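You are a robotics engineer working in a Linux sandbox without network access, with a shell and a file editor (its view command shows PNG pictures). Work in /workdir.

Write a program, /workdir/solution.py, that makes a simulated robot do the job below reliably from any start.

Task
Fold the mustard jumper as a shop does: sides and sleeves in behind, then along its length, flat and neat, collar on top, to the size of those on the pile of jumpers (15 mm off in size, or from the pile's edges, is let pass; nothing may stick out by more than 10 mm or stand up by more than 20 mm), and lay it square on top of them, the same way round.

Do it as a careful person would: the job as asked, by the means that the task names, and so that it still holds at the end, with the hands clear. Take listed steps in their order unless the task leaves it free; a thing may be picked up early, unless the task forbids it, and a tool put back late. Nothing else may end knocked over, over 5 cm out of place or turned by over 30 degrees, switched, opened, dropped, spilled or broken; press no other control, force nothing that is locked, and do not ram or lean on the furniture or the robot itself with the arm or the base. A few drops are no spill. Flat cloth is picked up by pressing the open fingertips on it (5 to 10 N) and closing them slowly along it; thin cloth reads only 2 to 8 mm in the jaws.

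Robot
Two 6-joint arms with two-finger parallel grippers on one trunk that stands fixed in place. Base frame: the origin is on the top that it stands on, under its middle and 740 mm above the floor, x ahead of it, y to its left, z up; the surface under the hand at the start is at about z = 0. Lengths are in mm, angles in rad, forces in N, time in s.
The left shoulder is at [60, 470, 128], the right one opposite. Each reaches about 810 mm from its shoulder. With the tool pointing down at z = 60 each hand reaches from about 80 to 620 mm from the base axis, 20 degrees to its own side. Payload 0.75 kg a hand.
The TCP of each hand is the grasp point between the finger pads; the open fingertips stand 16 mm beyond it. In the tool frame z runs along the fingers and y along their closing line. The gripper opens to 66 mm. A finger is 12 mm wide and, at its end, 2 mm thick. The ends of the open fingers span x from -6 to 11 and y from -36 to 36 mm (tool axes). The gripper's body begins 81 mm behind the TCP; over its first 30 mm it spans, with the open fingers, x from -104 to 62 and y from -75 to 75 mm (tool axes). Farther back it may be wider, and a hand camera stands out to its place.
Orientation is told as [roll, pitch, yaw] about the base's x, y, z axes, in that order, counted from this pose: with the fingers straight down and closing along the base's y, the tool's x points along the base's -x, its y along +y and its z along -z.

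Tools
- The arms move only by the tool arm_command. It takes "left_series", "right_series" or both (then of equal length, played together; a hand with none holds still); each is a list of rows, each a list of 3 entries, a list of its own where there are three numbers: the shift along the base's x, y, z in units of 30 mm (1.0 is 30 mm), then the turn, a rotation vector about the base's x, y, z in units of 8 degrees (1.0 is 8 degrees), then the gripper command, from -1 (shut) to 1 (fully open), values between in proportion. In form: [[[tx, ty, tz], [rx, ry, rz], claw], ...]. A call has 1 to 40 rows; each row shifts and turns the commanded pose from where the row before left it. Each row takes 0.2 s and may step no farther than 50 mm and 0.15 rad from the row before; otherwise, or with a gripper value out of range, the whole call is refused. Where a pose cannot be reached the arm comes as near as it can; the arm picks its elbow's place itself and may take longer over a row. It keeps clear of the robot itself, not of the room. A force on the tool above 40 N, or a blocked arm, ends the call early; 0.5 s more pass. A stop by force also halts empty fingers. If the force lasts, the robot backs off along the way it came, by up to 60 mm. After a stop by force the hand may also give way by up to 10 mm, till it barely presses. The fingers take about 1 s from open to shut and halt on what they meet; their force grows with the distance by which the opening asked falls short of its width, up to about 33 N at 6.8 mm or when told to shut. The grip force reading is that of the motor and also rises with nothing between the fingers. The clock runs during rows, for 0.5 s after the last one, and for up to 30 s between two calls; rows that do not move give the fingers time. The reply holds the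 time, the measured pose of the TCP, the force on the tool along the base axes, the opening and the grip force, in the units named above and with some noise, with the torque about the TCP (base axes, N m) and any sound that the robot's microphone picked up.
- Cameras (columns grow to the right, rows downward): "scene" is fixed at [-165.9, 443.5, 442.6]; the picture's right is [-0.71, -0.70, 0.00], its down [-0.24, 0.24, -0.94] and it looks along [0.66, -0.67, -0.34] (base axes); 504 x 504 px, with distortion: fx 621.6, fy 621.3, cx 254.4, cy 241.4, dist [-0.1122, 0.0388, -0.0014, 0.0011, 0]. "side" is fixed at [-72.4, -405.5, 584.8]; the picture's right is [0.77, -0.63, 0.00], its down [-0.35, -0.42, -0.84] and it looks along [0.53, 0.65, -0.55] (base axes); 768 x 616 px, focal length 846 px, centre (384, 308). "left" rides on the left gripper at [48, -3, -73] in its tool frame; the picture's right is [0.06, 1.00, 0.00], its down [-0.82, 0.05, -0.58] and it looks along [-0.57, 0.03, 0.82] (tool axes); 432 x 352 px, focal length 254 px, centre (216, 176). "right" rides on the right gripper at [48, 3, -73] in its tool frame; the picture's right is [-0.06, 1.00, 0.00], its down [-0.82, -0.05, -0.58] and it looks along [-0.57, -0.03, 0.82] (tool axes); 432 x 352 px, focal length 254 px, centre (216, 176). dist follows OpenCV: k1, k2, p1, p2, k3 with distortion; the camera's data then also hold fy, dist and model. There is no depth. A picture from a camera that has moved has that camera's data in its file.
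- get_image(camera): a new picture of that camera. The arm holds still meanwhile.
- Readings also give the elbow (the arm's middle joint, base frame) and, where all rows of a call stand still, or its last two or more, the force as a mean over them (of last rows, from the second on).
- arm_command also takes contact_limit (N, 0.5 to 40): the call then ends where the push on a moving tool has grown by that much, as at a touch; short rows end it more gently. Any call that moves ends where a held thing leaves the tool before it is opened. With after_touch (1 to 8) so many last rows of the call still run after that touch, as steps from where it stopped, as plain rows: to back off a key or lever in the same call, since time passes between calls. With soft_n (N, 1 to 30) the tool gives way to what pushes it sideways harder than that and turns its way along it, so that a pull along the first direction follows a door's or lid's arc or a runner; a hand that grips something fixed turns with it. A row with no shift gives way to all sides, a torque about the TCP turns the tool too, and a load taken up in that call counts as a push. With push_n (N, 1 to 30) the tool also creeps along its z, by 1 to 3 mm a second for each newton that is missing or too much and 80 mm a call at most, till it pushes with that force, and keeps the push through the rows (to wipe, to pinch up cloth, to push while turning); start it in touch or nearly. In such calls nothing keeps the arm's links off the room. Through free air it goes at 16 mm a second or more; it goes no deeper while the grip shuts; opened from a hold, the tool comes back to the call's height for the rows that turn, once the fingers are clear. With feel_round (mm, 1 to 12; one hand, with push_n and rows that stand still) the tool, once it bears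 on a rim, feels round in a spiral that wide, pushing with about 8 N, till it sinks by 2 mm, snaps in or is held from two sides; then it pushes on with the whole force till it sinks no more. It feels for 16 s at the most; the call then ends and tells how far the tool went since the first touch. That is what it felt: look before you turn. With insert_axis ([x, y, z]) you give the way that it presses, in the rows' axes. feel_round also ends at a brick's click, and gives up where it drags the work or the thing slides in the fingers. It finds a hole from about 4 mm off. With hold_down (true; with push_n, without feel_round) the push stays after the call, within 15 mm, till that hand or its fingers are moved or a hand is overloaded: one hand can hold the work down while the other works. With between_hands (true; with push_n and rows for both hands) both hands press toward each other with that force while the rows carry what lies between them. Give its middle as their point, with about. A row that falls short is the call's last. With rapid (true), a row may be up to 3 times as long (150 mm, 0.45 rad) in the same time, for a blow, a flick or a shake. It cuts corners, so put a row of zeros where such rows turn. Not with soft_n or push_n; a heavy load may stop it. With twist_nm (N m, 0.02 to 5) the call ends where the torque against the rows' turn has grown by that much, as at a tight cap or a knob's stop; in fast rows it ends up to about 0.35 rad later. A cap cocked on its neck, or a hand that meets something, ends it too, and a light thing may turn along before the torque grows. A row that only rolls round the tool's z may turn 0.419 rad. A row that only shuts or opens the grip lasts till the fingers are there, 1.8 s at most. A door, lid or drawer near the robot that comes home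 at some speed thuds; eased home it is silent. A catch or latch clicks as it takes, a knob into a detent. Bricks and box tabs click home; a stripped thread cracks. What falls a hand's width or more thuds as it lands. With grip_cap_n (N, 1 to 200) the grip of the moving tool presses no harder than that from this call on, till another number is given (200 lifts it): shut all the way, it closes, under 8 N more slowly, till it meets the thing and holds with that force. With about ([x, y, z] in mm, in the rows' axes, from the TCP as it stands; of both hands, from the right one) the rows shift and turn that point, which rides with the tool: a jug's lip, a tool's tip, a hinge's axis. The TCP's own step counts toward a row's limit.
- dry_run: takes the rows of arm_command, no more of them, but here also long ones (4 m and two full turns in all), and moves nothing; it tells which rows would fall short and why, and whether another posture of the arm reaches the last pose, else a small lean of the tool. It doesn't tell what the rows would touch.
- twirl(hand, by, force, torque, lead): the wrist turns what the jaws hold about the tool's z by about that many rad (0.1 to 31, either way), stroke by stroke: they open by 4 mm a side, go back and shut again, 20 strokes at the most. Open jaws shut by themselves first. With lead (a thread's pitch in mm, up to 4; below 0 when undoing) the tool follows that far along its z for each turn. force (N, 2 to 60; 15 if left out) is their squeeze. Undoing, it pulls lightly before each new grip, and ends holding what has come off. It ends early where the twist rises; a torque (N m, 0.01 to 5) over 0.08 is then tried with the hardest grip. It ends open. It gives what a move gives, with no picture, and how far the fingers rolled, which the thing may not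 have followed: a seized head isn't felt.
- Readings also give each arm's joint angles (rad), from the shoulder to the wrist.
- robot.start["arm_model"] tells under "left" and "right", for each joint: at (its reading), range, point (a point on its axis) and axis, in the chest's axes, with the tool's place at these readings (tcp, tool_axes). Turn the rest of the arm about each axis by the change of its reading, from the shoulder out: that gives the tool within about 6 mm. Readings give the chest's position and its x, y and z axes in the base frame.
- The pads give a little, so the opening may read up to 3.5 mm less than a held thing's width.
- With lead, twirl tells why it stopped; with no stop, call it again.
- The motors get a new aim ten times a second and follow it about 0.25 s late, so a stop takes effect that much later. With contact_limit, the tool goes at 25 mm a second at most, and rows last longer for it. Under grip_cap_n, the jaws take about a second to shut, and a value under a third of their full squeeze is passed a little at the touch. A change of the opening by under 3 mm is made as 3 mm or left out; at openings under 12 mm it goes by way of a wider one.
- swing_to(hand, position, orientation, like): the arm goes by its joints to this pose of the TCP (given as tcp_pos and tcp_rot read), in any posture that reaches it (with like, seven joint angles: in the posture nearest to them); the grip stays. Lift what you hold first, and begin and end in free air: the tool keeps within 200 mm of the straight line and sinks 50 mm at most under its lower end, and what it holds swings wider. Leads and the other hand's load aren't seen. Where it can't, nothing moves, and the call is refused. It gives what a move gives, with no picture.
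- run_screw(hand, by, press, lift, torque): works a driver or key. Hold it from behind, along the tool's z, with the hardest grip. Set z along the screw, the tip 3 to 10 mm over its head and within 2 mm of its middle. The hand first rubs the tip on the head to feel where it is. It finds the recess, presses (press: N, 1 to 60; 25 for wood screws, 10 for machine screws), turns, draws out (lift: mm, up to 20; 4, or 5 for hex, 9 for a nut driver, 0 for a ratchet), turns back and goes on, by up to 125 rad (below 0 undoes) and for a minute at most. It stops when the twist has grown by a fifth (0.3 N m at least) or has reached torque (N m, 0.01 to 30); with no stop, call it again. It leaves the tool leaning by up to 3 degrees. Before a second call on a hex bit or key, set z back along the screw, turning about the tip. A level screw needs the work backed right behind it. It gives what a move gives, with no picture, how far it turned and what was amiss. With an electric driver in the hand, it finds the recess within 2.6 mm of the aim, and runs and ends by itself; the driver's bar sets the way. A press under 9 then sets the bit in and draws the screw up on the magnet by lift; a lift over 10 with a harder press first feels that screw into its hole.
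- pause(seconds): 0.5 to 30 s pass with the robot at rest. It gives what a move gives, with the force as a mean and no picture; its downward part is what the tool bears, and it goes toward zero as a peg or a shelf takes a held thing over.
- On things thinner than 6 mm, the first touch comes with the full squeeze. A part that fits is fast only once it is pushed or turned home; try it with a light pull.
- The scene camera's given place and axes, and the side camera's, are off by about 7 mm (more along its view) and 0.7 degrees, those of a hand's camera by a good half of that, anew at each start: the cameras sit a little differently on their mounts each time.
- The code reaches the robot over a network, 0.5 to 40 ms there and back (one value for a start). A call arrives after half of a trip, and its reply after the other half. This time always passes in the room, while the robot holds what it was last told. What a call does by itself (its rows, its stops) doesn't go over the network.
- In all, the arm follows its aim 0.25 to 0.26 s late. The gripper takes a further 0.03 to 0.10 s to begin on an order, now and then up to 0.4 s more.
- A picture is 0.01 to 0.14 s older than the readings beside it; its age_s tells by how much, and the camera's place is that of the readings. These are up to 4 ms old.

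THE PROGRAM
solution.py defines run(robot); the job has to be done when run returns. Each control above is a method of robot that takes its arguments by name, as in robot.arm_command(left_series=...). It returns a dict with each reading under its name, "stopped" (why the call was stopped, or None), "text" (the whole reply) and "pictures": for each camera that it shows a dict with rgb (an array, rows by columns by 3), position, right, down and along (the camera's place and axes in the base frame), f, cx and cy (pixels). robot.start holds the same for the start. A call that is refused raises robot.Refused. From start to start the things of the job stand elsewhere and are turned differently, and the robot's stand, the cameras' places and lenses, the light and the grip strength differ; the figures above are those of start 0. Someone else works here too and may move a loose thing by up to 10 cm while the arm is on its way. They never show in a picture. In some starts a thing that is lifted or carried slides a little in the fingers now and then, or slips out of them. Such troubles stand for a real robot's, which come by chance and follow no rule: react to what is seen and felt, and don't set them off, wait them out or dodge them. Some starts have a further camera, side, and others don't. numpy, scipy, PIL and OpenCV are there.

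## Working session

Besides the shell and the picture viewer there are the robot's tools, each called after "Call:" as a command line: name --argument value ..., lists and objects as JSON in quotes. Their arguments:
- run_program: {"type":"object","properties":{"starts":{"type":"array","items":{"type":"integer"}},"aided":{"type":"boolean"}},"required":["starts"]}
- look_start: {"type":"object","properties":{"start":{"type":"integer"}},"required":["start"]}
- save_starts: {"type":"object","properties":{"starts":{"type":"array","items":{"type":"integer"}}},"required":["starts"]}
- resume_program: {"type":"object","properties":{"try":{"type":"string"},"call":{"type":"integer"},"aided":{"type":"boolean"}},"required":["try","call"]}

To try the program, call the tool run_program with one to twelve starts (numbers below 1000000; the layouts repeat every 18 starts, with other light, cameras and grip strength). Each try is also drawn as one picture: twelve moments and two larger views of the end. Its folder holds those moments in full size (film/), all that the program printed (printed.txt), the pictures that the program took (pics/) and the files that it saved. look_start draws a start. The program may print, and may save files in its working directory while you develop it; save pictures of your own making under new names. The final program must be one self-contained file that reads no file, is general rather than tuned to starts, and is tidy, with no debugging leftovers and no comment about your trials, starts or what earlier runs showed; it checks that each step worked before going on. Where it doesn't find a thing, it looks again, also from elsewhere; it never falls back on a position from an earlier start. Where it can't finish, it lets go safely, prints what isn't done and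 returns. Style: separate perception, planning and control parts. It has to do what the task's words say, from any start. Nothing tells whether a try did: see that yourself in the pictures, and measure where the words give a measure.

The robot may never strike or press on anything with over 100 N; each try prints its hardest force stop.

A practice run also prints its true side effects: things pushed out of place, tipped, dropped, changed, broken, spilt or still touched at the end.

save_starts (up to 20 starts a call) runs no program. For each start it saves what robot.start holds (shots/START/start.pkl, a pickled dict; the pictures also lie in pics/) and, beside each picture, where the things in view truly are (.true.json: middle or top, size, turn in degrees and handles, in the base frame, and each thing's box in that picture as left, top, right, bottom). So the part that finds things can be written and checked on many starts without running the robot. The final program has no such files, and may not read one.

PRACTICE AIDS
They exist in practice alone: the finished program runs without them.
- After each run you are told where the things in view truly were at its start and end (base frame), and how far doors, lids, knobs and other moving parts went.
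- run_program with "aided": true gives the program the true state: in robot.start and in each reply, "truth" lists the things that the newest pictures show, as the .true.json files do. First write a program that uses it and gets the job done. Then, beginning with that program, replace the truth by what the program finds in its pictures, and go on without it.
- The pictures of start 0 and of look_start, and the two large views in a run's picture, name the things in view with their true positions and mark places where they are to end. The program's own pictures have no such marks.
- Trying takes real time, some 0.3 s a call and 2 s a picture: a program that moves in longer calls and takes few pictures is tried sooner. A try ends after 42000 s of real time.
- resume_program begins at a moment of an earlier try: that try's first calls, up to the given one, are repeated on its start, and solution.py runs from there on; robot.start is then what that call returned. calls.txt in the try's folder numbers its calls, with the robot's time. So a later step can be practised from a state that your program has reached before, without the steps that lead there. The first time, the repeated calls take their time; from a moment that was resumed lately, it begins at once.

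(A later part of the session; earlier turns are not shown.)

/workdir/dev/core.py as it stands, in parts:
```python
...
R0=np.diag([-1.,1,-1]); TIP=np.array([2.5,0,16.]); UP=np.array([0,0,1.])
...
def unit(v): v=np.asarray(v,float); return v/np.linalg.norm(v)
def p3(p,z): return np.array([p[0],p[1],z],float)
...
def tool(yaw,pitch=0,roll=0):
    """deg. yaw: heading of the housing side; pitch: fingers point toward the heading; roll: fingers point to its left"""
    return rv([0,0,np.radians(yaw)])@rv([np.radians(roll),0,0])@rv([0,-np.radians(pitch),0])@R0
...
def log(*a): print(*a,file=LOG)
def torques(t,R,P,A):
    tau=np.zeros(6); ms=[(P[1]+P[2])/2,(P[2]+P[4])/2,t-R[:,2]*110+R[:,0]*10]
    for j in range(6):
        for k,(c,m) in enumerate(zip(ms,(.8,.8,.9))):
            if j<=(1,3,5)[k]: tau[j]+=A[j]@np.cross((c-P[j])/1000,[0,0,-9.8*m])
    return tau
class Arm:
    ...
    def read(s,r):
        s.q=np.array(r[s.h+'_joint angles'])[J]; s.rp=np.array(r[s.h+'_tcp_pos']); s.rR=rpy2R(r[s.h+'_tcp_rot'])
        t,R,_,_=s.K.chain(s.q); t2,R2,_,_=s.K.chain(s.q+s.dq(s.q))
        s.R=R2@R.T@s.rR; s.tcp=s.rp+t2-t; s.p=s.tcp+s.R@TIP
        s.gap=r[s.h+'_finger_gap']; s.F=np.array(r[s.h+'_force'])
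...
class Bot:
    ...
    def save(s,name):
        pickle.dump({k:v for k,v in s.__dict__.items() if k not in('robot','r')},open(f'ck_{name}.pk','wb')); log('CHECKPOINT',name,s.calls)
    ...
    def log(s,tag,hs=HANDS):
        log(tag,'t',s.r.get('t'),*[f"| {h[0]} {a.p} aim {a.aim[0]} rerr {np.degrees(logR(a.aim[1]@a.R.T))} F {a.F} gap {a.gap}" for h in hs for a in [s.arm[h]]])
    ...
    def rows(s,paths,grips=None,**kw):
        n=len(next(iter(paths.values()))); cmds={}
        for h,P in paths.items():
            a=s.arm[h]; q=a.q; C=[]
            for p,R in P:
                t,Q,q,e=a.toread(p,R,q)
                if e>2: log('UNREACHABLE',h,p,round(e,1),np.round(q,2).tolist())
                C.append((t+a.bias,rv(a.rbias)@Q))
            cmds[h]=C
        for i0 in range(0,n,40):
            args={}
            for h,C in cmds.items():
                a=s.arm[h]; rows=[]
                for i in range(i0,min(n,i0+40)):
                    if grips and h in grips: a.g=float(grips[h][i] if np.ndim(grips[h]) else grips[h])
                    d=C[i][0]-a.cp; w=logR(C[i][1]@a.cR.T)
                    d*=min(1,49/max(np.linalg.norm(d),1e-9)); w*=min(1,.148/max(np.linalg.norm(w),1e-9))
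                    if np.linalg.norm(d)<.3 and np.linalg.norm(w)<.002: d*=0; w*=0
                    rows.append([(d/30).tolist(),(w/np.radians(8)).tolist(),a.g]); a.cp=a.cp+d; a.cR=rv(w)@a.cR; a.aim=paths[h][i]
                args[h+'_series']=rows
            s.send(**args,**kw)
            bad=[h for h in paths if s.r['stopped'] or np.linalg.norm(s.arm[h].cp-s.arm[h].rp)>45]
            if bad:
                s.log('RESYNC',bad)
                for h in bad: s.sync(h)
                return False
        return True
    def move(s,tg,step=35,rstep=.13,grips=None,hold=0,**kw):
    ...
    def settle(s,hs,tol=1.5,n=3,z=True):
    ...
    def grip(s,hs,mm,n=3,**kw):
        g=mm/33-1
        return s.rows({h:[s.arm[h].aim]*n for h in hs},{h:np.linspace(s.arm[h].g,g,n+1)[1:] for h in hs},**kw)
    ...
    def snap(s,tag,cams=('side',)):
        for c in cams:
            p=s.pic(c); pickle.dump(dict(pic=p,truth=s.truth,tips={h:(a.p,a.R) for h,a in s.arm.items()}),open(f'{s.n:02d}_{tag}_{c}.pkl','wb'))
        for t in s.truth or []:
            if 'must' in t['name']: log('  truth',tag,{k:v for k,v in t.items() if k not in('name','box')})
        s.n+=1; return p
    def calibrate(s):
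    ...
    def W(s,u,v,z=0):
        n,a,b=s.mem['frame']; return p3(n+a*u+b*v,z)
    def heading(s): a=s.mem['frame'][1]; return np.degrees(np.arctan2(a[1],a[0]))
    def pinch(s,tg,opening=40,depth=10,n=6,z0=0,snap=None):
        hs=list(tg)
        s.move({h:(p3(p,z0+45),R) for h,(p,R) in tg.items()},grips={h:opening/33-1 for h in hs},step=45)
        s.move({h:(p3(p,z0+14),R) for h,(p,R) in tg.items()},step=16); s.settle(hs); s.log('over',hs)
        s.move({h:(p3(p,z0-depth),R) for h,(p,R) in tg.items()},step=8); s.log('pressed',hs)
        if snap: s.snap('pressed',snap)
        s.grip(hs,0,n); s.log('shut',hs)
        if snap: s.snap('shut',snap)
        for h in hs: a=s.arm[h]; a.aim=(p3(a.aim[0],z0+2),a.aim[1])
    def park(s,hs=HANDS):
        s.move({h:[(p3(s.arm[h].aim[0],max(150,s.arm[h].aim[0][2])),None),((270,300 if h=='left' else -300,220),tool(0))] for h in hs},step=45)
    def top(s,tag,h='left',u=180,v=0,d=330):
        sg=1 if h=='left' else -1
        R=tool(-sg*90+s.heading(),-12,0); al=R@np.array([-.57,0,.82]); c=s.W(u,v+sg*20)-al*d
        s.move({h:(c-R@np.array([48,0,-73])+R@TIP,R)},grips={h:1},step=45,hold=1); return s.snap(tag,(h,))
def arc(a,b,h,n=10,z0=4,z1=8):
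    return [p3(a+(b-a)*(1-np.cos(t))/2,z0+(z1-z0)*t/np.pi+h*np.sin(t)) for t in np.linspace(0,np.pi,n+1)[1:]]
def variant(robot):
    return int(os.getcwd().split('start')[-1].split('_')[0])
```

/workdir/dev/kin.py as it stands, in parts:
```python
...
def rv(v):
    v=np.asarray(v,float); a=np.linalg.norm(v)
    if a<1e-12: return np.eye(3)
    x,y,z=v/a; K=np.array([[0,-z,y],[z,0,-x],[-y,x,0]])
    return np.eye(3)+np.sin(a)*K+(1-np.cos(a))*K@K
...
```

View /tmp/s.png

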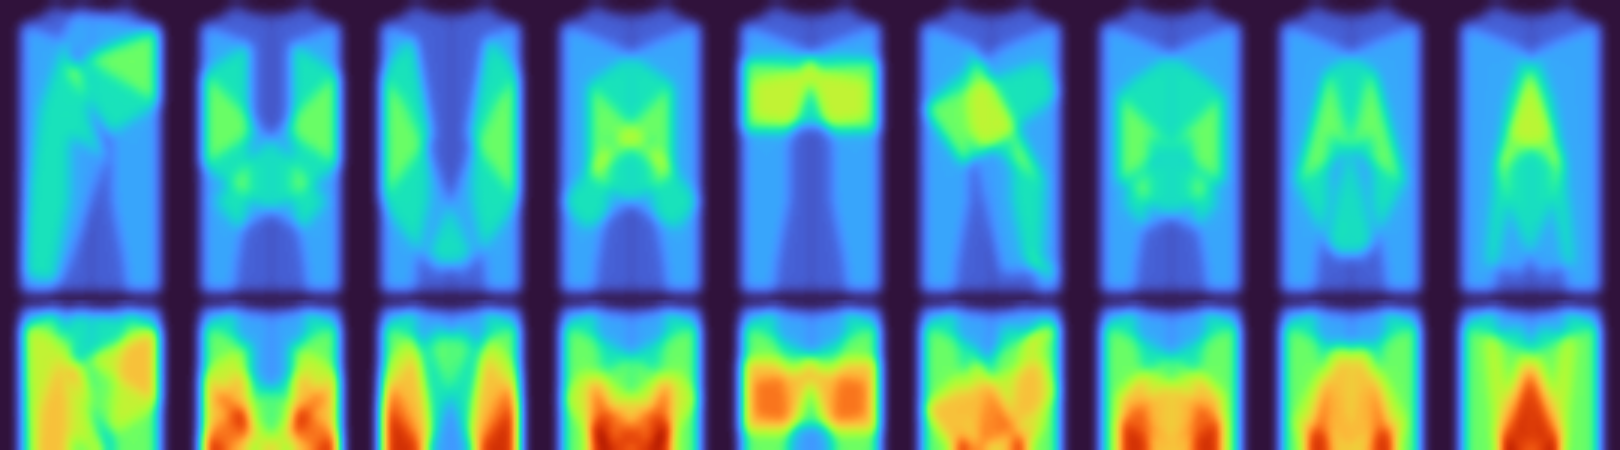

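```bash
cd /workdir/dev; python3 - <<'EOF'
s=open('core.py').read()
s=s.replace("if e>2: log('UNREACHABLE',h,p,round(e,1),np.round(q,2).tolist())","if e>2 and not warned: warned=True; log('UNREACHABLE',h,p,round(e,1),np.round(q,2).tolist())").replace("a=s.arm[h]; q=a.q; C=[]","a=s.arm[h]; q=a.q; C=[]; warned=False")
i=s.index("    def pinch(s"); j=s.index("    def park(s")
s=s[:i]+'''    def lean(s,h,p,yaw,pitch=0,roll=0,wp=40.,wr=15.):
        """orientation near the wish that keeps the wrist in easy reach"""
        S=s.arm[h].K.pt[1]
        P,Rl=np.meshgrid(np.arange(-30,51,1.),np.arange(-60,61,1.)); a,b=np.radians(P),np.radians(Rl)
        z=np.stack([np.sin(a),np.cos(a)*np.sin(b),-np.cos(a)*np.cos(b)],-1)@rv([0,0,np.radians(yaw)]).T
        w=p-216*z-S; d=np.linalg.norm(w,axis=-1); r=np.linalg.norm(w[...,:2],axis=-1)
        el=np.arctan2(w[...,2],r)-np.arccos(np.clip((d*d+300**2-305.8**2)/(2*300*d),-1,1))
        f=np.concatenate([w[...,:2]/r[...,None]*np.cos(el)[...,None],np.sin(el)[...,None]],-1)
        bend=np.arccos(np.clip((f*z).sum(-1),-1,1))
        c=((P-pitch)/wp)**2+((Rl-roll)/wr)**2+(np.maximum(0,d-575)/4)**2+(np.maximum(0,bend-2.05)/.02)**2+(np.maximum(0,190-r)/10)**2
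        k=np.unravel_index(c.argmin(),c.shape); return tool(yaw,P[k],Rl[k])
    def press(s,hs,z0,force=6,deep=20):
        hs=list(hs); F0={h:s.arm[h].F[2] for h in hs}; go=list(hs)
        s.move({h:(p3(s.arm[h].aim[0],z0+3),None) for h in hs},step=6)
        while True:
            go=[h for h in go for a in [s.arm[h]] if a.F[2]-F0[h]<force and a.p[2]-a.aim[0][2]<deep and a.aim[0][2]>-25]
            if not go: break
            s.move({h:(a.aim[0]-UP*np.interp(np.linalg.norm(a.p-a.K.pt[1]),[380,600],[2.5,6]),None) for h in go for a in [s.arm[h]]})
    def pinch(s,tg,opening=30,z0=2,snap=None,clear=45,force=6):
        hs=list(tg)
        s.move({h:[(p3(p,z0+clear+30),s.lean(h,p3(p,z0+clear+30),*angles(R))),(p3(p,z0+clear),R)] for h,(p,R) in tg.items()},grips={h:opening/33-1 for h in hs},step=45)
        s.move({h:(p3(p,z0+16),R) for h,(p,R) in tg.items()},step=16); s.settle(hs,z=False); s.log('over',hs)
        s.press(hs,z0,force); s.log('pressed',hs)
        if snap: s.snap('pressed',snap)
        s.grip(hs,0,1); s.grip(hs,0,1); s.log('shut',hs)
        if snap: s.snap('shut',snap)
        for h in hs: a=s.arm[h]; a.aim=(p3(a.aim[0],z0+2),a.aim[1])
    def letgo(s,hs,mm=22,up=60,away=(0,0)):
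        s.grip(hs,mm,1); s.move({h:(p,s.lean(h,p,*angles(s.arm[h].aim[1]))) for h in hs for p in [s.arm[h].aim[0]+p3(away,up)]},step=15)
'''+s[j:]
s=s.replace("def torques(","""def angles(R):
    y,r,p=Rot.from_matrix(R@R0).as_euler('ZXY',degrees=True); return y,-p,r
def torques(""")
s=s.replace("s.move({h:[(p3(s.arm[h].aim[0],max(150,s.arm[h].aim[0][2])),None),((270,300 if h=='left' else -300,220),tool(0))] for h in hs},step=45)",
"s.move({h:[(p,s.lean(h,p,*angles(s.arm[h].aim[1]))),((270,300 if h=='left' else -300,220),tool(0))] for h in hs for p in [p3(s.arm[h].aim[0],max(110,s.arm[h].aim[0][2]))]},step=45)")
i=s.index("    def top(s"); j=s.index("    def W(s") if s.index("    def W(s")>i else s.index("def arc(")
s=s[:i]+'''    def top(s,tag,h='left',u=180,v=0,z=300,stereo=False):
        sg=1 if h=='left' else -1
        for du in ((-30,30) if stereo else (0,)):
            p=s.W(u+du,v+sg*75,z-90); R=s.lean(h,p,-sg*90+s.heading(),0)
            s.move({h:(p,R)},grips={h:1},step=45,hold=1); pic=s.snap(tag,(h,))
        return pic
def tri(a,b,hgt,n=12,z0=4,z1=8,power=1.4):
    t=np.linspace(0,np.pi,n+1)[1:]; c,sn=np.cos(t),np.sin(t); k=(np.abs(c)**power+np.abs(sn)**power)**(-1/power)
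    return [p3((a+b)/2-(b-a)/2*x,z0+(z1-z0)*w+hgt*y) for x,y,w in zip(c*k,sn*k,t/np.pi)]
def mirror(p,a,ang):
    n=np.array([-np.sin(np.radians(ang)),np.cos(np.radians(ang))]); p=np.array(p,float); return p-2*((p-a)@n)*n
'''+s[j:]
open('core.py','w').write(s)
EOF
python3 -c "
import os; os.chdir('/tmp'); import sys; sys.path.insert(0,'/workdir/dev')
from core import *
print(angles(tool(30,20,-10)))"
cd ..; cat > solution.py <<'EOF'
import sys; sys.path.insert(0,'/workdir/dev')
from core import *
def run(robot):
    b=Bot(robot); T=time.time(); k=variant(robot)//18
    b.calibrate(); b.park(); H=b.heading()
    def sleeve(h,ang,power,loss=14,hk=1.0):
        sg=1 if h=='left' else -1
        pick=np.array([262,364.]); place=mirror(pick,np.array([158,157.]),ang); place+=unit(pick-place)*loss
        A=b.W(pick[0],sg*pick[1]); B=b.W(place[0],sg*place[1]); y0=-40; y1=2*ang+40
        b.pinch({h:(A,b.lean(h,A,H+sg*y0))},30)
        n=14; P=tri(A,B,np.linalg.norm(A-B)/2*hk-8,n,power=power,z1=10)
        way=[(p,b.lean(h,p,H+sg*(y0+(y1-y0)*(i+1)/n),wr=30)) for i,p in enumerate(P)]
        b.move({h:way[:n//2]},step=25); b.snap('mid'); b.move({h:way[n//2:]},step=25); b.log('laid',[h]); b.snap('laid')
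        b.letgo([h]); b.top('top',h,stereo=True); b.snap('end'); b.park([h])
    if k==0: sleeve('left',-19,1.0); sleeve('right',-19,1.5)
    if k==1: sleeve('left',-19,1.25,5); sleeve('right',-19,1.25,25,.9)
    if k==2: sleeve('left',0,1.0); sleeve('right',0,1.5)
    if k==3: sleeve('left',-10,1.25,5); sleeve('right',-10,1.25,25,.9)
    b.save('sleeves')
    log('real',time.time()-T)
EOF
```

```text
(np.float64(29.999999999999993), np.float64(19.999999999999996), np.float64(-10.000000000000002))
```

Call:
run_program --starts '[9,27,45,63]' --aided true

```text
start 9: the program ran to its end; ended at 74 s after 65 calls; force stops 0; side effects: none; picture: runs/008_start9/film.png
truly, at the start (base frame, mm): mustard jumper middle [317.0, 0.0, 2.0], its own corners (two of the hem, then the upper outer ends) [[418.0, 353.0, 6.0], [418.0, -353.0, 6.0], [175.0, -164.0, 1.0], [175.0, 164.0, 1.0]], the middle of its top edge [134.0, 0.0, 2.0], 100% lying open; folded blue jumper middle [299.0, 556.0, 64.0], turned 97.0 degrees; folded red jumper middle [295.0, 545.0, 38.0], turned 98.0 degrees; folded green jumper middle [302.0, 543.0, 13.0], turned 95.0 degrees
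truly, at the end (base frame, mm): mustard jumper middle [298.0, -3.0, 6.0], its own corners (two of the hem, then the upper outer ends) [[264.0, -60.0, 14.0], [247.0, 50.0, 31.0], [191.0, -169.0, 1.0], [183.0, 159.0, 2.0]], the middle of its top edge [144.0, -6.0, 2.0], 74% lying open; folded blue jumper middle [299.0, 556.0, 64.0], turned 97.0 degrees; folded red jumper middle [295.0, 545.0, 38.0], turned 98.0 degrees; folded green jumper middle [302.0, 543.0, 13.0], turned 95.0 degrees

start 27: the program ran to its end; ended at 75 s after 67 calls; force stops 0; side effects: none; picture: runs/008_start27/film.png
truly, at the start (base frame, mm): mustard jumper middle [317.0, 0.0, 2.0], its own corners (two of the hem, then the upper outer ends) [[418.0, 353.0, 6.0], [418.0, -353.0, 6.0], [175.0, -164.0, 1.0], [175.0, 164.0, 1.0]], the middle of its top edge [134.0, 0.0, 2.0], 100% lying open
truly, at the end (base frame, mm): mustard jumper middle [297.0, -6.0, 5.0], its own corners (two of the hem, then the upper outer ends) [[254.0, -51.0, 16.0], [274.0, 50.0, 16.0], [190.0, -169.0, 1.0], [181.0, 159.0, 1.0]], the middle of its top edge [143.0, -6.0, 2.0], 75% lying open; folded blue jumper middle [299.0, 556.0, 64.0], turned 97.0 degrees; folded red jumper middle [295.0, 545.0, 38.0], turned 98.0 degrees; folded green jumper middle [302.0, 543.0, 13.0], turned 95.0 degrees

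start 45: the program ran to its end; ended at 78 s after 66 calls; force stops 0; side effects: none; picture: runs/008_start45/film.png
truly, at the start (base frame, mm): mustard jumper middle [317.0, 0.0, 2.0], its own corners (two of the hem, then the upper outer ends) [[418.0, 353.0, 6.0], [418.0, -353.0, 6.0], [175.0, -164.0, 1.0], [175.0, 164.0, 1.0]], the middle of its top edge [134.0, 0.0, 2.0], 100% lying open
truly, at the end (base frame, mm): mustard jumper middle [326.0, -2.0, 5.0], its own corners (two of the hem, then the upper outer ends) [[422.0, -38.0, 11.0], [420.0, 32.0, 10.0], [194.0, -156.0, 18.0], [188.0, 129.0, 17.0]], the middle of its top edge [145.0, -5.0, 2.0], 70% lying open; folded blue jumper middle [299.0, 556.0, 64.0], turned 97.0 degrees; folded red jumper middle [295.0, 545.0, 38.0], turned 98.0 degrees; folded green jumper middle [302.0, 543.0, 13.0], turned 95.0 degrees

start 63: the program ran to its end; ended at 76 s after 65 calls; force stops 0; side effects: none; picture: runs/008_start63/film.png
truly, at the start (base frame, mm): mustard jumper middle [317.0, 0.0, 2.0], its own corners (two of the hem, then the upper outer ends) [[418.0, 353.0, 6.0], [418.0, -353.0, 6.0], [175.0, -164.0, 1.0], [175.0, 164.0, 1.0]], the middle of its top edge [134.0, 0.0, 2.0], 100% lying open; folded blue jumper middle [299.0, 556.0, 64.0], turned 97.0 degrees; folded red jumper middle [295.0, 545.0, 38.0], turned 98.0 degrees; folded green jumper middle [302.0, 543.0, 13.0], turned 95.0 degrees
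truly, at the end (base frame, mm): mustard jumper middle [312.0, -11.0, 6.0], its own corners (two of the hem, then the upper outer ends) [[344.0, -76.0, 14.0], [341.0, 34.0, 20.0], [190.0, -169.0, 1.0], [192.0, 137.0, 22.0]], the middle of its top edge [143.0, -6.0, 2.0], 72% lying open; folded blue jumper middle [299.0, 556.0, 64.0], turned 97.0 degrees; folded red jumper middle [295.0, 545.0, 38.0], turned 98.0 degrees; folded green jumper middle [302.0, 543.0, 13.0], turned 95.0 degrees
```

```bash
cd /workdir; for r in runs/008*; do echo == $r; grep -E "pressed|shut|UNRE|TEXT|STOP|real|CHECK" $r/log.txt | cut -c1-150; grep "truth end" $r/log.txt | sed 's/.*top_z/top_z/' | cut -c1-200; done; cd dev; python3 sheet.py 008 '*mid*,*laid*,02_top*,07_top*' 6 1920
```

```text
== runs/008_start27
pressed t 27.1 | l [397.5 363.8   1.2] aim [396. 364. -10.] rerr [ 0.1 -0.   0.1] F [-2.   0.3 10.1] gap 30.2
shut t 29.0 | l [398.1 361.3   1.1] aim [396. 364. -10.] rerr [0.4 0.4 0.2] F [ 0.  -0.6 16.6] gap 2.2
pressed t 55.8 | r [ 397.9 -364.     3.4] aim [ 396. -364.  -10.] rerr [-0.2 -0.4 -0.4] F [-1.9  0.2 10.8] gap 30.2
shut t 57.6 | r [ 398.7 -361.8    3.3] aim [ 396. -364.  -10.] rerr [-0.6  0.  -0.3] F [-1.1  2.1 18.5] gap 2.5
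CHECKPOINT sleeves 67
real 424.55414748191833
top_z': 30.0, 'own_corners': [[260.0, -61.0, 17.0], [414.0, -352.0, 6.0], [176.0, -158.0, 1.0], [187.0, 170.0, 1.0]], 'lies_open': 0.9, 'neck': [140.0, 7.0, 2.0]}
top_z': 30.0, 'own_corners': [[254.0, -51.0, 16.0], [274.0, 50.0, 16.0], [190.0, -169.0, 1.0], [181.0, 159.0, 1.0]], 'lies_open': 0.75, 'neck': [143.0, -6.0, 2.0]}
== runs/008_start45
pressed t 28.1 | l [396.4 363.4   0.8] aim [396. 364. -10.] rerr [ 0.  -0.1 -0. ] F [-1.5  0.8  9.7] gap 30.2
shut t 30.0 | l [397.4 361.2   0.6] aim [396. 364. -10.] rerr [0.4 0.3 0.1] F [-1.  -1.3 14.2] gap 2.5
pressed t 57.7 | r [ 397.4 -364.2    3.9] aim [ 396.  -364.    -7.5] rerr [-0.  -0.1 -0.2] F [-1.1 -0.4 10.8] gap 30.2
shut t 59.8 | r [ 398.2 -362.2    3.7] aim [ 396.  -364.    -7.5] rerr [-0.4  0.1 -0.1] F [ 1.   0.6 14.1] gap 2.1
CHECKPOINT sleeves 66
real 447.65353441238403
top_z': 24.0, 'own_corners': [[420.0, -39.0, 10.0], [414.0, -352.0, 6.0], [176.0, -158.0, 1.0], [192.0, 138.0, 17.0]], 'lies_open': 0.89, 'neck': [140.0, 8.0, 2.0]}
top_z': 24.0, 'own_corners': [[422.0, -38.0, 11.0], [420.0, 32.0, 10.0], [194.0, -156.0, 18.0], [188.0, 129.0, 17.0]], 'lies_open': 0.7, 'neck': [145.0, -5.0, 2.0]}
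== runs/008_start63
pressed t 27.0 | l [398.1 362.3   0.6] aim [396. 364. -10.] rerr [ 0.5 -0.7 -0.2] F [-1.6  0.7 14.1] gap 30.2
shut t 29.1 | l [399.2 358.7   0.6] aim [396. 364. -10.] rerr [ 1.1 -0.2 -0.2] F [-0.2 -2.1 19.2] gap 2.7
pressed t 55.8 | r [ 398.3 -364.5    3.7] aim [ 396.  -364.    -7.5] rerr [-0.5  0.1 -0.2] F [-2.1 -0.3 11.3] gap 30.2
shut t 57.7 | r [ 398.8 -363.2    3.9] aim [ 396.  -364.    -7.5] rerr [-0.6  0.3 -0.2] F [-1.4  2.5 15.9] gap 1.9
CHECKPOINT sleeves 65
real 436.97891306877136
top_z': 35.0, 'own_corners': [[340.0, -79.0, 11.0], [413.0, -352.0, 6.0], [176.0, -157.0, 1.0], [197.0, 149.0, 22.0]], 'lies_open': 0.88, 'neck': [141.0, 9.0, 2.0]}
top_z': 35.0, 'own_corners': [[344.0, -76.0, 14.0], [341.0, 34.0, 20.0], [190.0, -169.0, 1.0], [192.0, 137.0, 22.0]], 'lies_open': 0.72, 'neck': [143.0, -6.0, 2.0]}
== runs/008_start9
pressed t 27.2 | l [397.5 363.5   1.2] aim [396. 364. -10.] rerr [ 0.3 -0.1  0.2] F [-1.6  1.   9.6] gap 30.2
shut t 29.1 | l [398.1 361.2   1.3] aim [396. 364. -10.] rerr [0.6 0.3 0.2] F [ 0.2 -1.3 16.5] gap 2.3
pressed t 54.6 | r [ 396.4 -364.7    4.2] aim [ 396. -364.   -5.] rerr [-0.2 -0.2 -0.1] F [-0.4 -1.6  7.9] gap 30.2
shut t 56.4 | r [ 396.7 -362.1    4. ] aim [ 396. -364.   -5.] rerr [-0.4 -0.  -0.1] F [-0.1  0.4 12. ] gap 1.8
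CHECKPOINT sleeves 65
real 425.15391540527344
top_z': 30.0, 'own_corners': [[259.0, -55.0, 22.0], [413.0, -352.0, 6.0], [176.0, -157.0, 1.0], [190.0, 171.0, 1.0]], 'lies_open': 0.9, 'neck': [140.0, 9.0, 2.0]}
top_z': 34.0, 'own_corners': [[264.0, -60.0, 14.0], [247.0, 50.0, 31.0], [191.0, -169.0, 1.0], [183.0, 159.0, 2.0]], 'lies_open': 0.74, 'neck': [144.0, -6.0, 2.0]}
```

View /tmp/s.png

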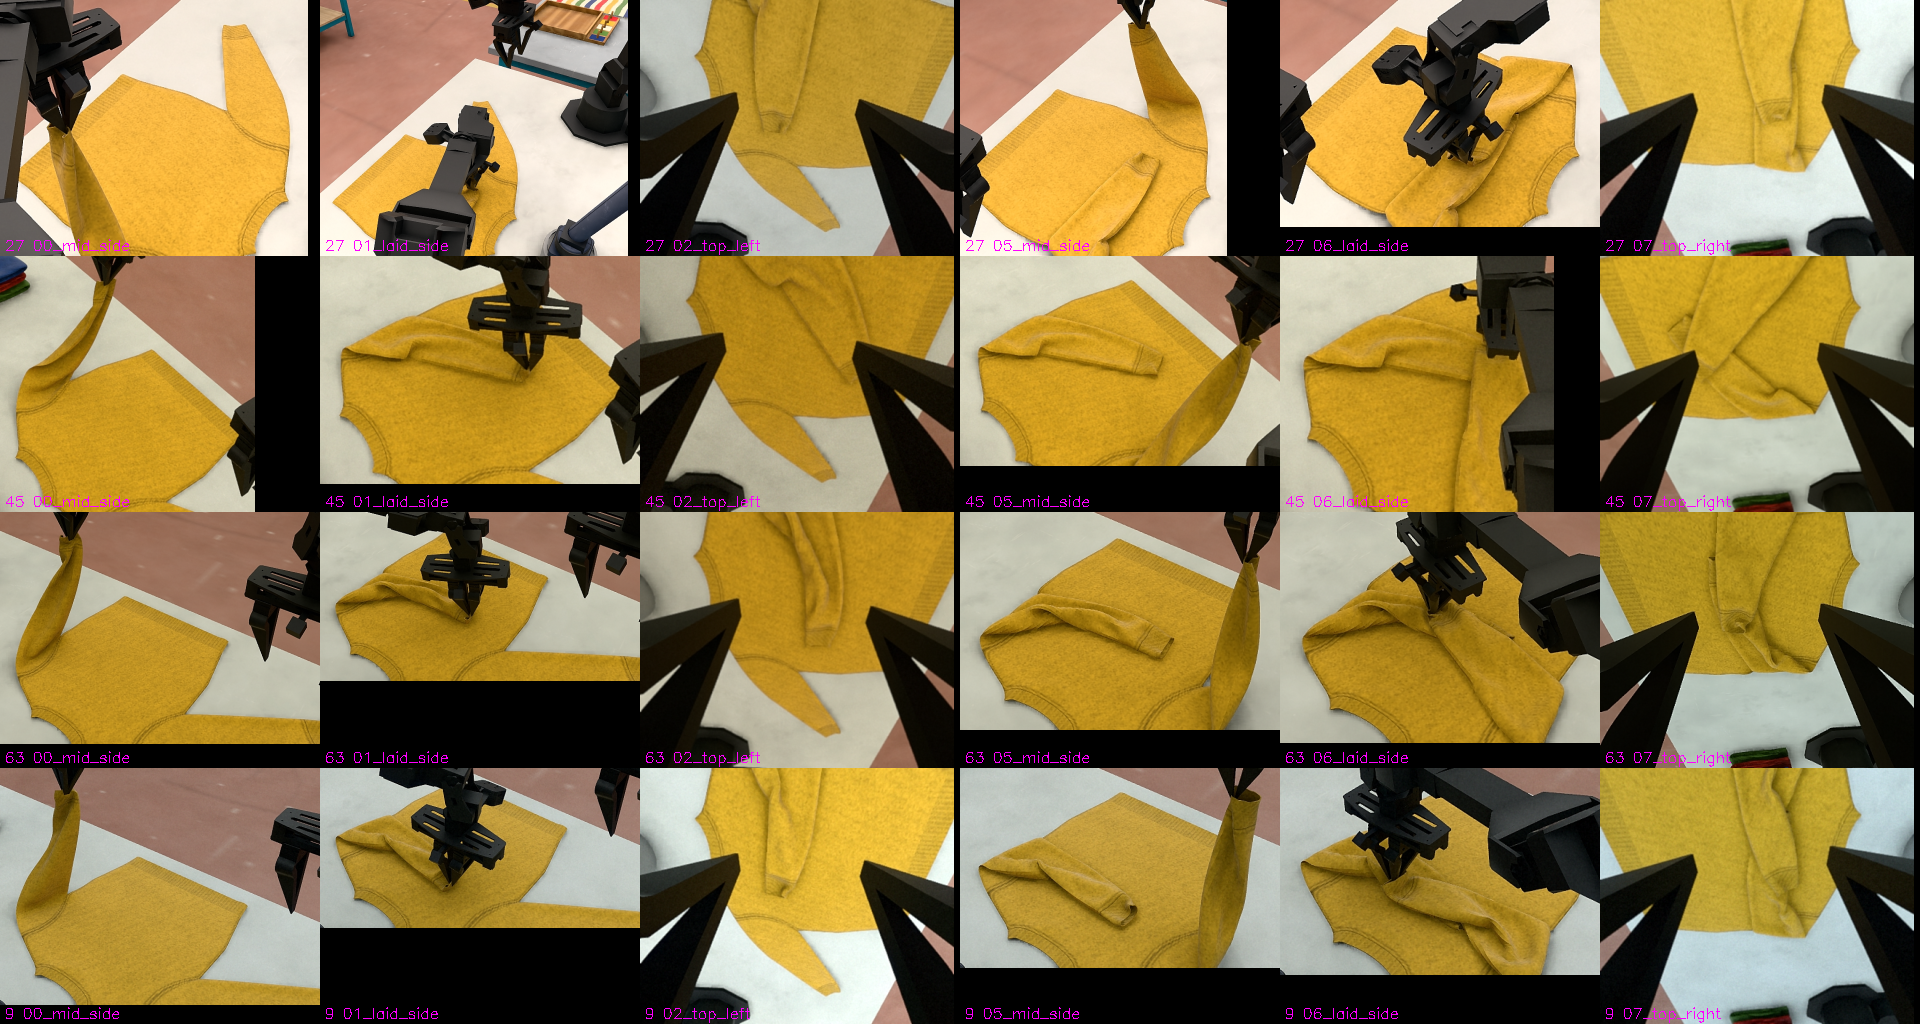

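```bash
cd /workdir; ls; ls dev runs; cat dev/core.py; cat solution.py
```

```text
dev
pics
runs
shots
solution.py
start0
dev:
__pycache__
armfit.py
camerr.py
core.py
kin.py
layers.py
lib0.py
outline.py
sheet.py
util.py

runs:
002_start1
003_start0
004_start6
005_start0
005_start1
005_start3
005_start9
006_start15
006_start6
006_start7
006_start9
007_start0
008_start27
008_start45
008_start63
008_start9
import numpy as np, cv2, pickle, time, os
from scipy.spatial.transform import Rotation as Rot
from scipy.optimize import least_squares
from kin import Kin, rv, J
import camerr, armfit
np.set_printoptions(linewidth=200,suppress=True,precision=1)
R0=np.diag([-1.,1,-1]); TIP=np.array([2.5,0,16.]); UP=np.array([0,0,1.])
HANDS=('left','right')
def rpy2R(r): return Rot.from_euler('xyz',r).as_matrix()@R0
def logR(R): return Rot.from_matrix(R).as_rotvec()
def unit(v): v=np.asarray(v,float); return v/np.linalg.norm(v)
def p3(p,z): return np.array([p[0],p[1],z],float)
def down(yaw=0,lean=(0,0)):
    l=np.radians(lean); return rv([l[1],-l[0],0])@rv([0,0,np.radians(yaw)])@R0
def tool(yaw,pitch=0,roll=0):
    """deg. yaw: heading of the housing side; pitch: fingers point toward the heading; roll: fingers point to its left"""
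    return rv([0,0,np.radians(yaw)])@rv([np.radians(roll),0,0])@rv([0,-np.radians(pitch),0])@R0
LOG=open('log.txt','a',buffering=1)
def log(*a): print(*a,file=LOG)
def angles(R):
    y,r,p=Rot.from_matrix(R@R0).as_euler('ZXY',degrees=True); return y,-p,r
def torques(t,R,P,A):
    tau=np.zeros(6); ms=[(P[1]+P[2])/2,(P[2]+P[4])/2,t-R[:,2]*110+R[:,0]*10]
    for j in range(6):
        for k,(c,m) in enumerate(zip(ms,(.8,.8,.9))):
            if j<=(1,3,5)[k]: tau[j]+=A[j]@np.cross((c-P[j])/1000,[0,0,-9.8*m])
    return tau
class Arm:
    def __init__(s,start,h):
        s.h=h; s.K=Kin(start,h); s.x=np.zeros(39); s.g=1.
    def dq(s,q):
        t,R,P,A=s.K.chain(q); return s.x[:6]+s.x[12:18]*torques(t,R,P,A)
    def read(s,r):
        s.q=np.array(r[s.h+'_joint angles'])[J]; s.rp=np.array(r[s.h+'_tcp_pos']); s.rR=rpy2R(r[s.h+'_tcp_rot'])
        t,R,_,_=s.K.chain(s.q); t2,R2,_,_=s.K.chain(s.q+s.dq(s.q))
        s.R=R2@R.T@s.rR; s.tcp=s.rp+t2-t; s.p=s.tcp+s.R@TIP
        s.gap=r[s.h+'_finger_gap']; s.F=np.array(r[s.h+'_force'])
    def toread(s,p,R,q):
        qt,e=s.K.ik(p-R@TIP,R,q+s.dq(q)); q=qt-s.dq(qt); t,Q,_,_=s.K.chain(q); return t,Q,q,e
class Bot:
    def __init__(s,robot,ck=None):
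        s.robot=robot
        if ck: s.__dict__.update(pickle.load(open(ck,'rb'))); s.take(robot.start); return
        s.arm={h:Arm(robot.start,h) for h in HANDS}; s.calls=0; s.n=0; s.take(robot.start); s.truth=robot.start.get('truth'); s.mem={}
        for h in HANDS: s.sync(h)
    def save(s,name):
        pickle.dump({k:v for k,v in s.__dict__.items() if k not in('robot','r')},open(f'ck_{name}.pk','wb')); log('CHECKPOINT',name,s.calls)
    def take(s,r):
        s.r=r
        if 'left_tcp_pos' in r:
            for a in s.arm.values(): a.read(r)
    def sync(s,h):
        a=s.arm[h]; a.cp,a.cR=a.rp.copy(),a.rR.copy(); a.aim=(a.p.copy(),a.R.copy()); a.bias=np.zeros(3); a.rbias=np.zeros(3)
    def log(s,tag,hs=HANDS):
        log(tag,'t',s.r.get('t'),*[f"| {h[0]} {a.p} aim {a.aim[0]} rerr {np.degrees(logR(a.aim[1]@a.R.T))} F {a.F} gap {a.gap}" for h in hs for a in [s.arm[h]]])
    def send(s,**kw):
        s.calls+=1; s.take(s.robot.arm_command(**kw))
        if s.r['stopped']: log('STOP',s.r['stopped'])
        for l in s.r['text'].split('\n'):
            if not l.startswith(('t:','left_','right_','chest','left joints','right joints','stopped in')): log('   TEXT',l)
    def rows(s,paths,grips=None,**kw):
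        n=len(next(iter(paths.values()))); cmds={}
        for h,P in paths.items():
            a=s.arm[h]; q=a.q; C=[]; warned=False
            for p,R in P:
                t,Q,q,e=a.toread(p,R,q)
                if e>2 and not warned: warned=True; log('UNREACHABLE',h,p,round(e,1),np.round(q,2).tolist())
                C.append((t+a.bias,rv(a.rbias)@Q))
            cmds[h]=C
        for i0 in range(0,n,40):
            args={}
            for h,C in cmds.items():
                a=s.arm[h]; rows=[]
                for i in range(i0,min(n,i0+40)):
                    if grips and h in grips: a.g=float(grips[h][i] if np.ndim(grips[h]) else grips[h])
                    d=C[i][0]-a.cp; w=logR(C[i][1]@a.cR.T)
                    d*=min(1,49/max(np.linalg.norm(d),1e-9)); w*=min(1,.148/max(np.linalg.norm(w),1e-9))
                    if np.linalg.norm(d)<.3 and np.linalg.norm(w)<.002: d*=0; w*=0
                    rows.append([(d/30).tolist(),(w/np.radians(8)).tolist(),a.g]); a.cp=a.cp+d; a.cR=rv(w)@a.cR; a.aim=paths[h][i]
                args[h+'_series']=rows
            s.send(**args,**kw)
            bad=[h for h in paths if s.r['stopped'] or np.linalg.norm(s.arm[h].cp-s.arm[h].rp)>45]
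            if bad:
                s.log('RESYNC',bad)
                for h in bad: s.sync(h)
                return False
        return True
    def move(s,tg,step=35,rstep=.13,grips=None,hold=0,**kw):
        ways={}
        for h,W in tg.items():
            if isinstance(W,tuple): W=[W]
            L=[s.arm[h].aim]
            for p,R in W: L.append((np.array(p,float) if p is not None else L[-1][0],R if R is not None else L[-1][1]))
            ways[h]=L
        m=len(next(iter(ways.values()))); paths={h:[] for h in ways}
        for k in range(1,m):
            n=max([1]+[int(np.ceil(max(np.linalg.norm(L[k][0]-L[k-1][0])/step,np.linalg.norm(logR(L[k][1]@L[k-1][1].T))/rstep)-1e-6)) for L in ways.values()])
            for h,L in ways.items():
                w=logR(L[k][1]@L[k-1][1].T)
                paths[h]+=[(L[k-1][0]+(L[k][0]-L[k-1][0])*i/n,rv(w*i/n)@L[k-1][1]) for i in range(1,n+1)]
        for h in paths: paths[h]+=[paths[h][-1]]*hold
        return s.rows(paths,grips,**kw)
    def settle(s,hs,tol=1.5,n=3,z=True):
        for _ in range(n):
            go=[]
            for h in hs:
                a=s.arm[h]; e=(a.aim[0]-a.p)*[1,1,z]; w=logR(a.aim[1]@a.R.T)
                if np.linalg.norm(e)>tol or np.linalg.norm(w)>.03:
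                    a.bias=np.clip(a.bias+(a.aim[0]-a.R@TIP-a.tcp)*[1,1,z],-15,15); a.rbias=np.clip(a.rbias+.7*w,-.06,.06); go.append(h)
            if not go: return
            s.rows({h:[s.arm[h].aim] for h in go})
    def grip(s,hs,mm,n=3,**kw):
        g=mm/33-1
        return s.rows({h:[s.arm[h].aim]*n for h in hs},{h:np.linspace(s.arm[h].g,g,n+1)[1:] for h in hs},**kw)
    def pic(s,c):
        s.calls+=1; r=s.robot.get_image(camera=c); p=dict(r['pictures'][c]); s.truth=r.get('truth')
        if c in HANDS:
            a=s.arm[c]; t,R,P,A=a.K.chain(a.q); v=dict(p=p,q=a.q,P=P,A=A,R=R,t=t,tau=torques(t,R,P,A),dir=0,qm=a.q); s.view=v
            p=camerr.adj(p,armfit.model(v,a.x))
        return p
    def snap(s,tag,cams=('side',)):
        for c in cams:
            p=s.pic(c); pickle.dump(dict(pic=p,truth=s.truth,tips={h:(a.p,a.R) for h,a in s.arm.items()}),open(f'{s.n:02d}_{tag}_{c}.pkl','wb'))
        for t in s.truth or []:
            if 'must' in t['name']: log('  truth',tag,{k:v for k,v in t.items() if k not in('name','box')})
        s.n+=1; return p
    def calibrate(s):
        tr=[t for t in s.truth if 'must' in t['name']][0]; S=armfit.sdf(camerr.world(tr))
        n=np.array(tr['neck'][:2]); c=np.array(tr['own_corners'])[:,:2]; v=unit(c[0]-c[1]); u=np.array([v[1],-v[0]])
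        s.mem['frame']=(n,u,v); cx,cy=n+u*180
        V={h:[] for h in HANDS}
        for (x,y,z),(yaw,pitch,roll) in (((-90,150,260),(0,-15,-15)),((-70,230,230),(-60,0,0)),((20,260,150),(-90,15,0)),((70,150,200),(-120,-10,15)),((-130,120,170),(10,20,-20)),((-60,130,250),(50,-20,-20))):
            s.move({h:((cx+x,sg*y+cy*.5,z),tool(sg*yaw,pitch,sg*roll)) for h,sg in zip(HANDS,(1,-1))},step=45,hold=1)
            for h in HANDS:
                s.pic(h); vw=s.view
                try: vw['uv']=camerr.edge(vw['p'])[::2]; V[h].append(vw)
                except Exception: pass
        sig=np.r_[[.04]*6,[4]*3,[.01]*3,np.zeros(27)]; sig[[13,14,16]]=.004
        for h in HANDS:
            x,e=armfit.solve(V[h],S,sig); s.arm[h].x=x; log(h,np.degrees(x[:6]),x[6:9],np.degrees(x[12:18]),e)
            s.arm[h].read(s.r); s.sync(h)
    def W(s,u,v,z=0):
        n,a,b=s.mem['frame']; return p3(n+a*u+b*v,z)
    def heading(s): a=s.mem['frame'][1]; return np.degrees(np.arctan2(a[1],a[0]))
    def lean(s,h,p,yaw,pitch=0,roll=0,wp=40.,wr=15.):
        """orientation near the wish that keeps the wrist in easy reach"""
        S=s.arm[h].K.pt[1]
        P,Rl=np.meshgrid(np.arange(-30,51,1.),np.arange(-60,61,1.)); a,b=np.radians(P),np.radians(Rl)
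        z=np.stack([np.sin(a),np.cos(a)*np.sin(b),-np.cos(a)*np.cos(b)],-1)@rv([0,0,np.radians(yaw)]).T
        w=p-216*z-S; d=np.linalg.norm(w,axis=-1); r=np.linalg.norm(w[...,:2],axis=-1)
        el=np.arctan2(w[...,2],r)-np.arccos(np.clip((d*d+300**2-305.8**2)/(2*300*d),-1,1))
        f=np.concatenate([w[...,:2]/r[...,None]*np.cos(el)[...,None],np.sin(el)[...,None]],-1)
        bend=np.arccos(np.clip((f*z).sum(-1),-1,1))
        c=((P-pitch)/wp)**2+((Rl-roll)/wr)**2+(np.maximum(0,d-575)/4)**2+(np.maximum(0,bend-2.05)/.02)**2+(np.maximum(0,190-r)/10)**2
        k=np.unravel_index(c.argmin(),c.shape); return tool(yaw,P[k],Rl[k])
    def press(s,hs,z0,force=6,deep=20):
        hs=list(hs); F0={h:s.arm[h].F[2] for h in hs}; go=list(hs)
        s.move({h:(p3(s.arm[h].aim[0],z0+3),None) for h in hs},step=6)
        while True:
            go=[h for h in go for a in [s.arm[h]] if a.F[2]-F0[h]<force and a.p[2]-a.aim[0][2]<deep and a.aim[0][2]>-25]
            if not go: break
            s.move({h:(a.aim[0]-UP*np.interp(np.linalg.norm(a.p-a.K.pt[1]),[380,600],[2.5,6]),None) for h in go for a in [s.arm[h]]})
    def pinch(s,tg,opening=30,z0=2,snap=None,clear=45,force=6):
        hs=list(tg)
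        s.move({h:[(p3(p,z0+clear+30),s.lean(h,p3(p,z0+clear+30),*angles(R))),(p3(p,z0+clear),R)] for h,(p,R) in tg.items()},grips={h:opening/33-1 for h in hs},step=45)
        s.move({h:(p3(p,z0+16),R) for h,(p,R) in tg.items()},step=16); s.settle(hs,z=False); s.log('over',hs)
        s.press(hs,z0,force); s.log('pressed',hs)
        if snap: s.snap('pressed',snap)
        s.grip(hs,0,1); s.grip(hs,0,1); s.log('shut',hs)
        if snap: s.snap('shut',snap)
        for h in hs: a=s.arm[h]; a.aim=(p3(a.aim[0],z0+2),a.aim[1])
    def letgo(s,hs,mm=22,up=60,away=(0,0)):
        s.grip(hs,mm,1); s.move({h:(p,s.lean(h,p,*angles(s.arm[h].aim[1]))) for h in hs for p in [s.arm[h].aim[0]+p3(away,up)]},step=15)
    def park(s,hs=HANDS):
        s.move({h:[(p,s.lean(h,p,*angles(s.arm[h].aim[1]))),((270,300 if h=='left' else -300,220),tool(0))] for h in hs for p in [p3(s.arm[h].aim[0],max(110,s.arm[h].aim[0][2]))]},step=45)
    def top(s,tag,h='left',u=180,v=0,z=300,stereo=False):
        sg=1 if h=='left' else -1
        for du in ((-30,30) if stereo else (0,)):
            p=s.W(u+du,v+sg*75,z-90); R=s.lean(h,p,-sg*90+s.heading(),0)
            s.move({h:(p,R)},grips={h:1},step=45,hold=1); pic=s.snap(tag,(h,))
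        return pic
def tri(a,b,hgt,n=12,z0=4,z1=8,power=1.4):
    t=np.linspace(0,np.pi,n+1)[1:]; c,sn=np.cos(t),np.sin(t); k=(np.abs(c)**power+np.abs(sn)**power)**(-1/power)
    return [p3((a+b)/2-(b-a)/2*x,z0+(z1-z0)*w+hgt*y) for x,y,w in zip(c*k,sn*k,t/np.pi)]
def mirror(p,a,ang):
    n=np.array([-np.sin(np.radians(ang)),np.cos(np.radians(ang))]); p=np.array(p,float); return p-2*((p-a)@n)*n
def arc(a,b,h,n=10,z0=4,z1=8):
    return [p3(a+(b-a)*(1-np.cos(t))/2,z0+(z1-z0)*t/np.pi+h*np.sin(t)) for t in np.linspace(0,np.pi,n+1)[1:]]
def variant(robot):
    return int(os.getcwd().split('start')[-1].split('_')[0])
import sys; sys.path.insert(0,'/workdir/dev')
from core import *
def run(robot):
    b=Bot(robot); T=time.time(); k=variant(robot)//18
    b.calibrate(); b.park(); H=b.heading()
    def sleeve(h,ang,power,loss=14,hk=1.0):
        sg=1 if h=='left' else -1
        pick=np.array([262,364.]); place=mirror(pick,np.array([158,157.]),ang); place+=unit(pick-place)*loss
        A=b.W(pick[0],sg*pick[1]); B=b.W(place[0],sg*place[1]); y0=-40; y1=2*ang+40
        b.pinch({h:(A,b.lean(h,A,H+sg*y0))},30)
        n=14; P=tri(A,B,np.linalg.norm(A-B)/2*hk-8,n,power=power,z1=10)
        way=[(p,b.lean(h,p,H+sg*(y0+(y1-y0)*(i+1)/n),wr=30)) for i,p in enumerate(P)]
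        b.move({h:way[:n//2]},step=25); b.snap('mid'); b.move({h:way[n//2:]},step=25); b.log('laid',[h]); b.snap('laid')
        b.letgo([h]); b.top('top',h,stereo=True); b.snap('end'); b.park([h])
    if k==0: sleeve('left',-19,1.0); sleeve('right',-19,1.5)
    if k==1: sleeve('left',-19,1.25,5); sleeve('right',-19,1.25,25,.9)
    if k==2: sleeve('left',0,1.0); sleeve('right',0,1.5)
    if k==3: sleeve('left',-10,1.25,5); sleeve('right',-10,1.25,25,.9)
    b.save('sleeves')
    log('real',time.time()-T)
```

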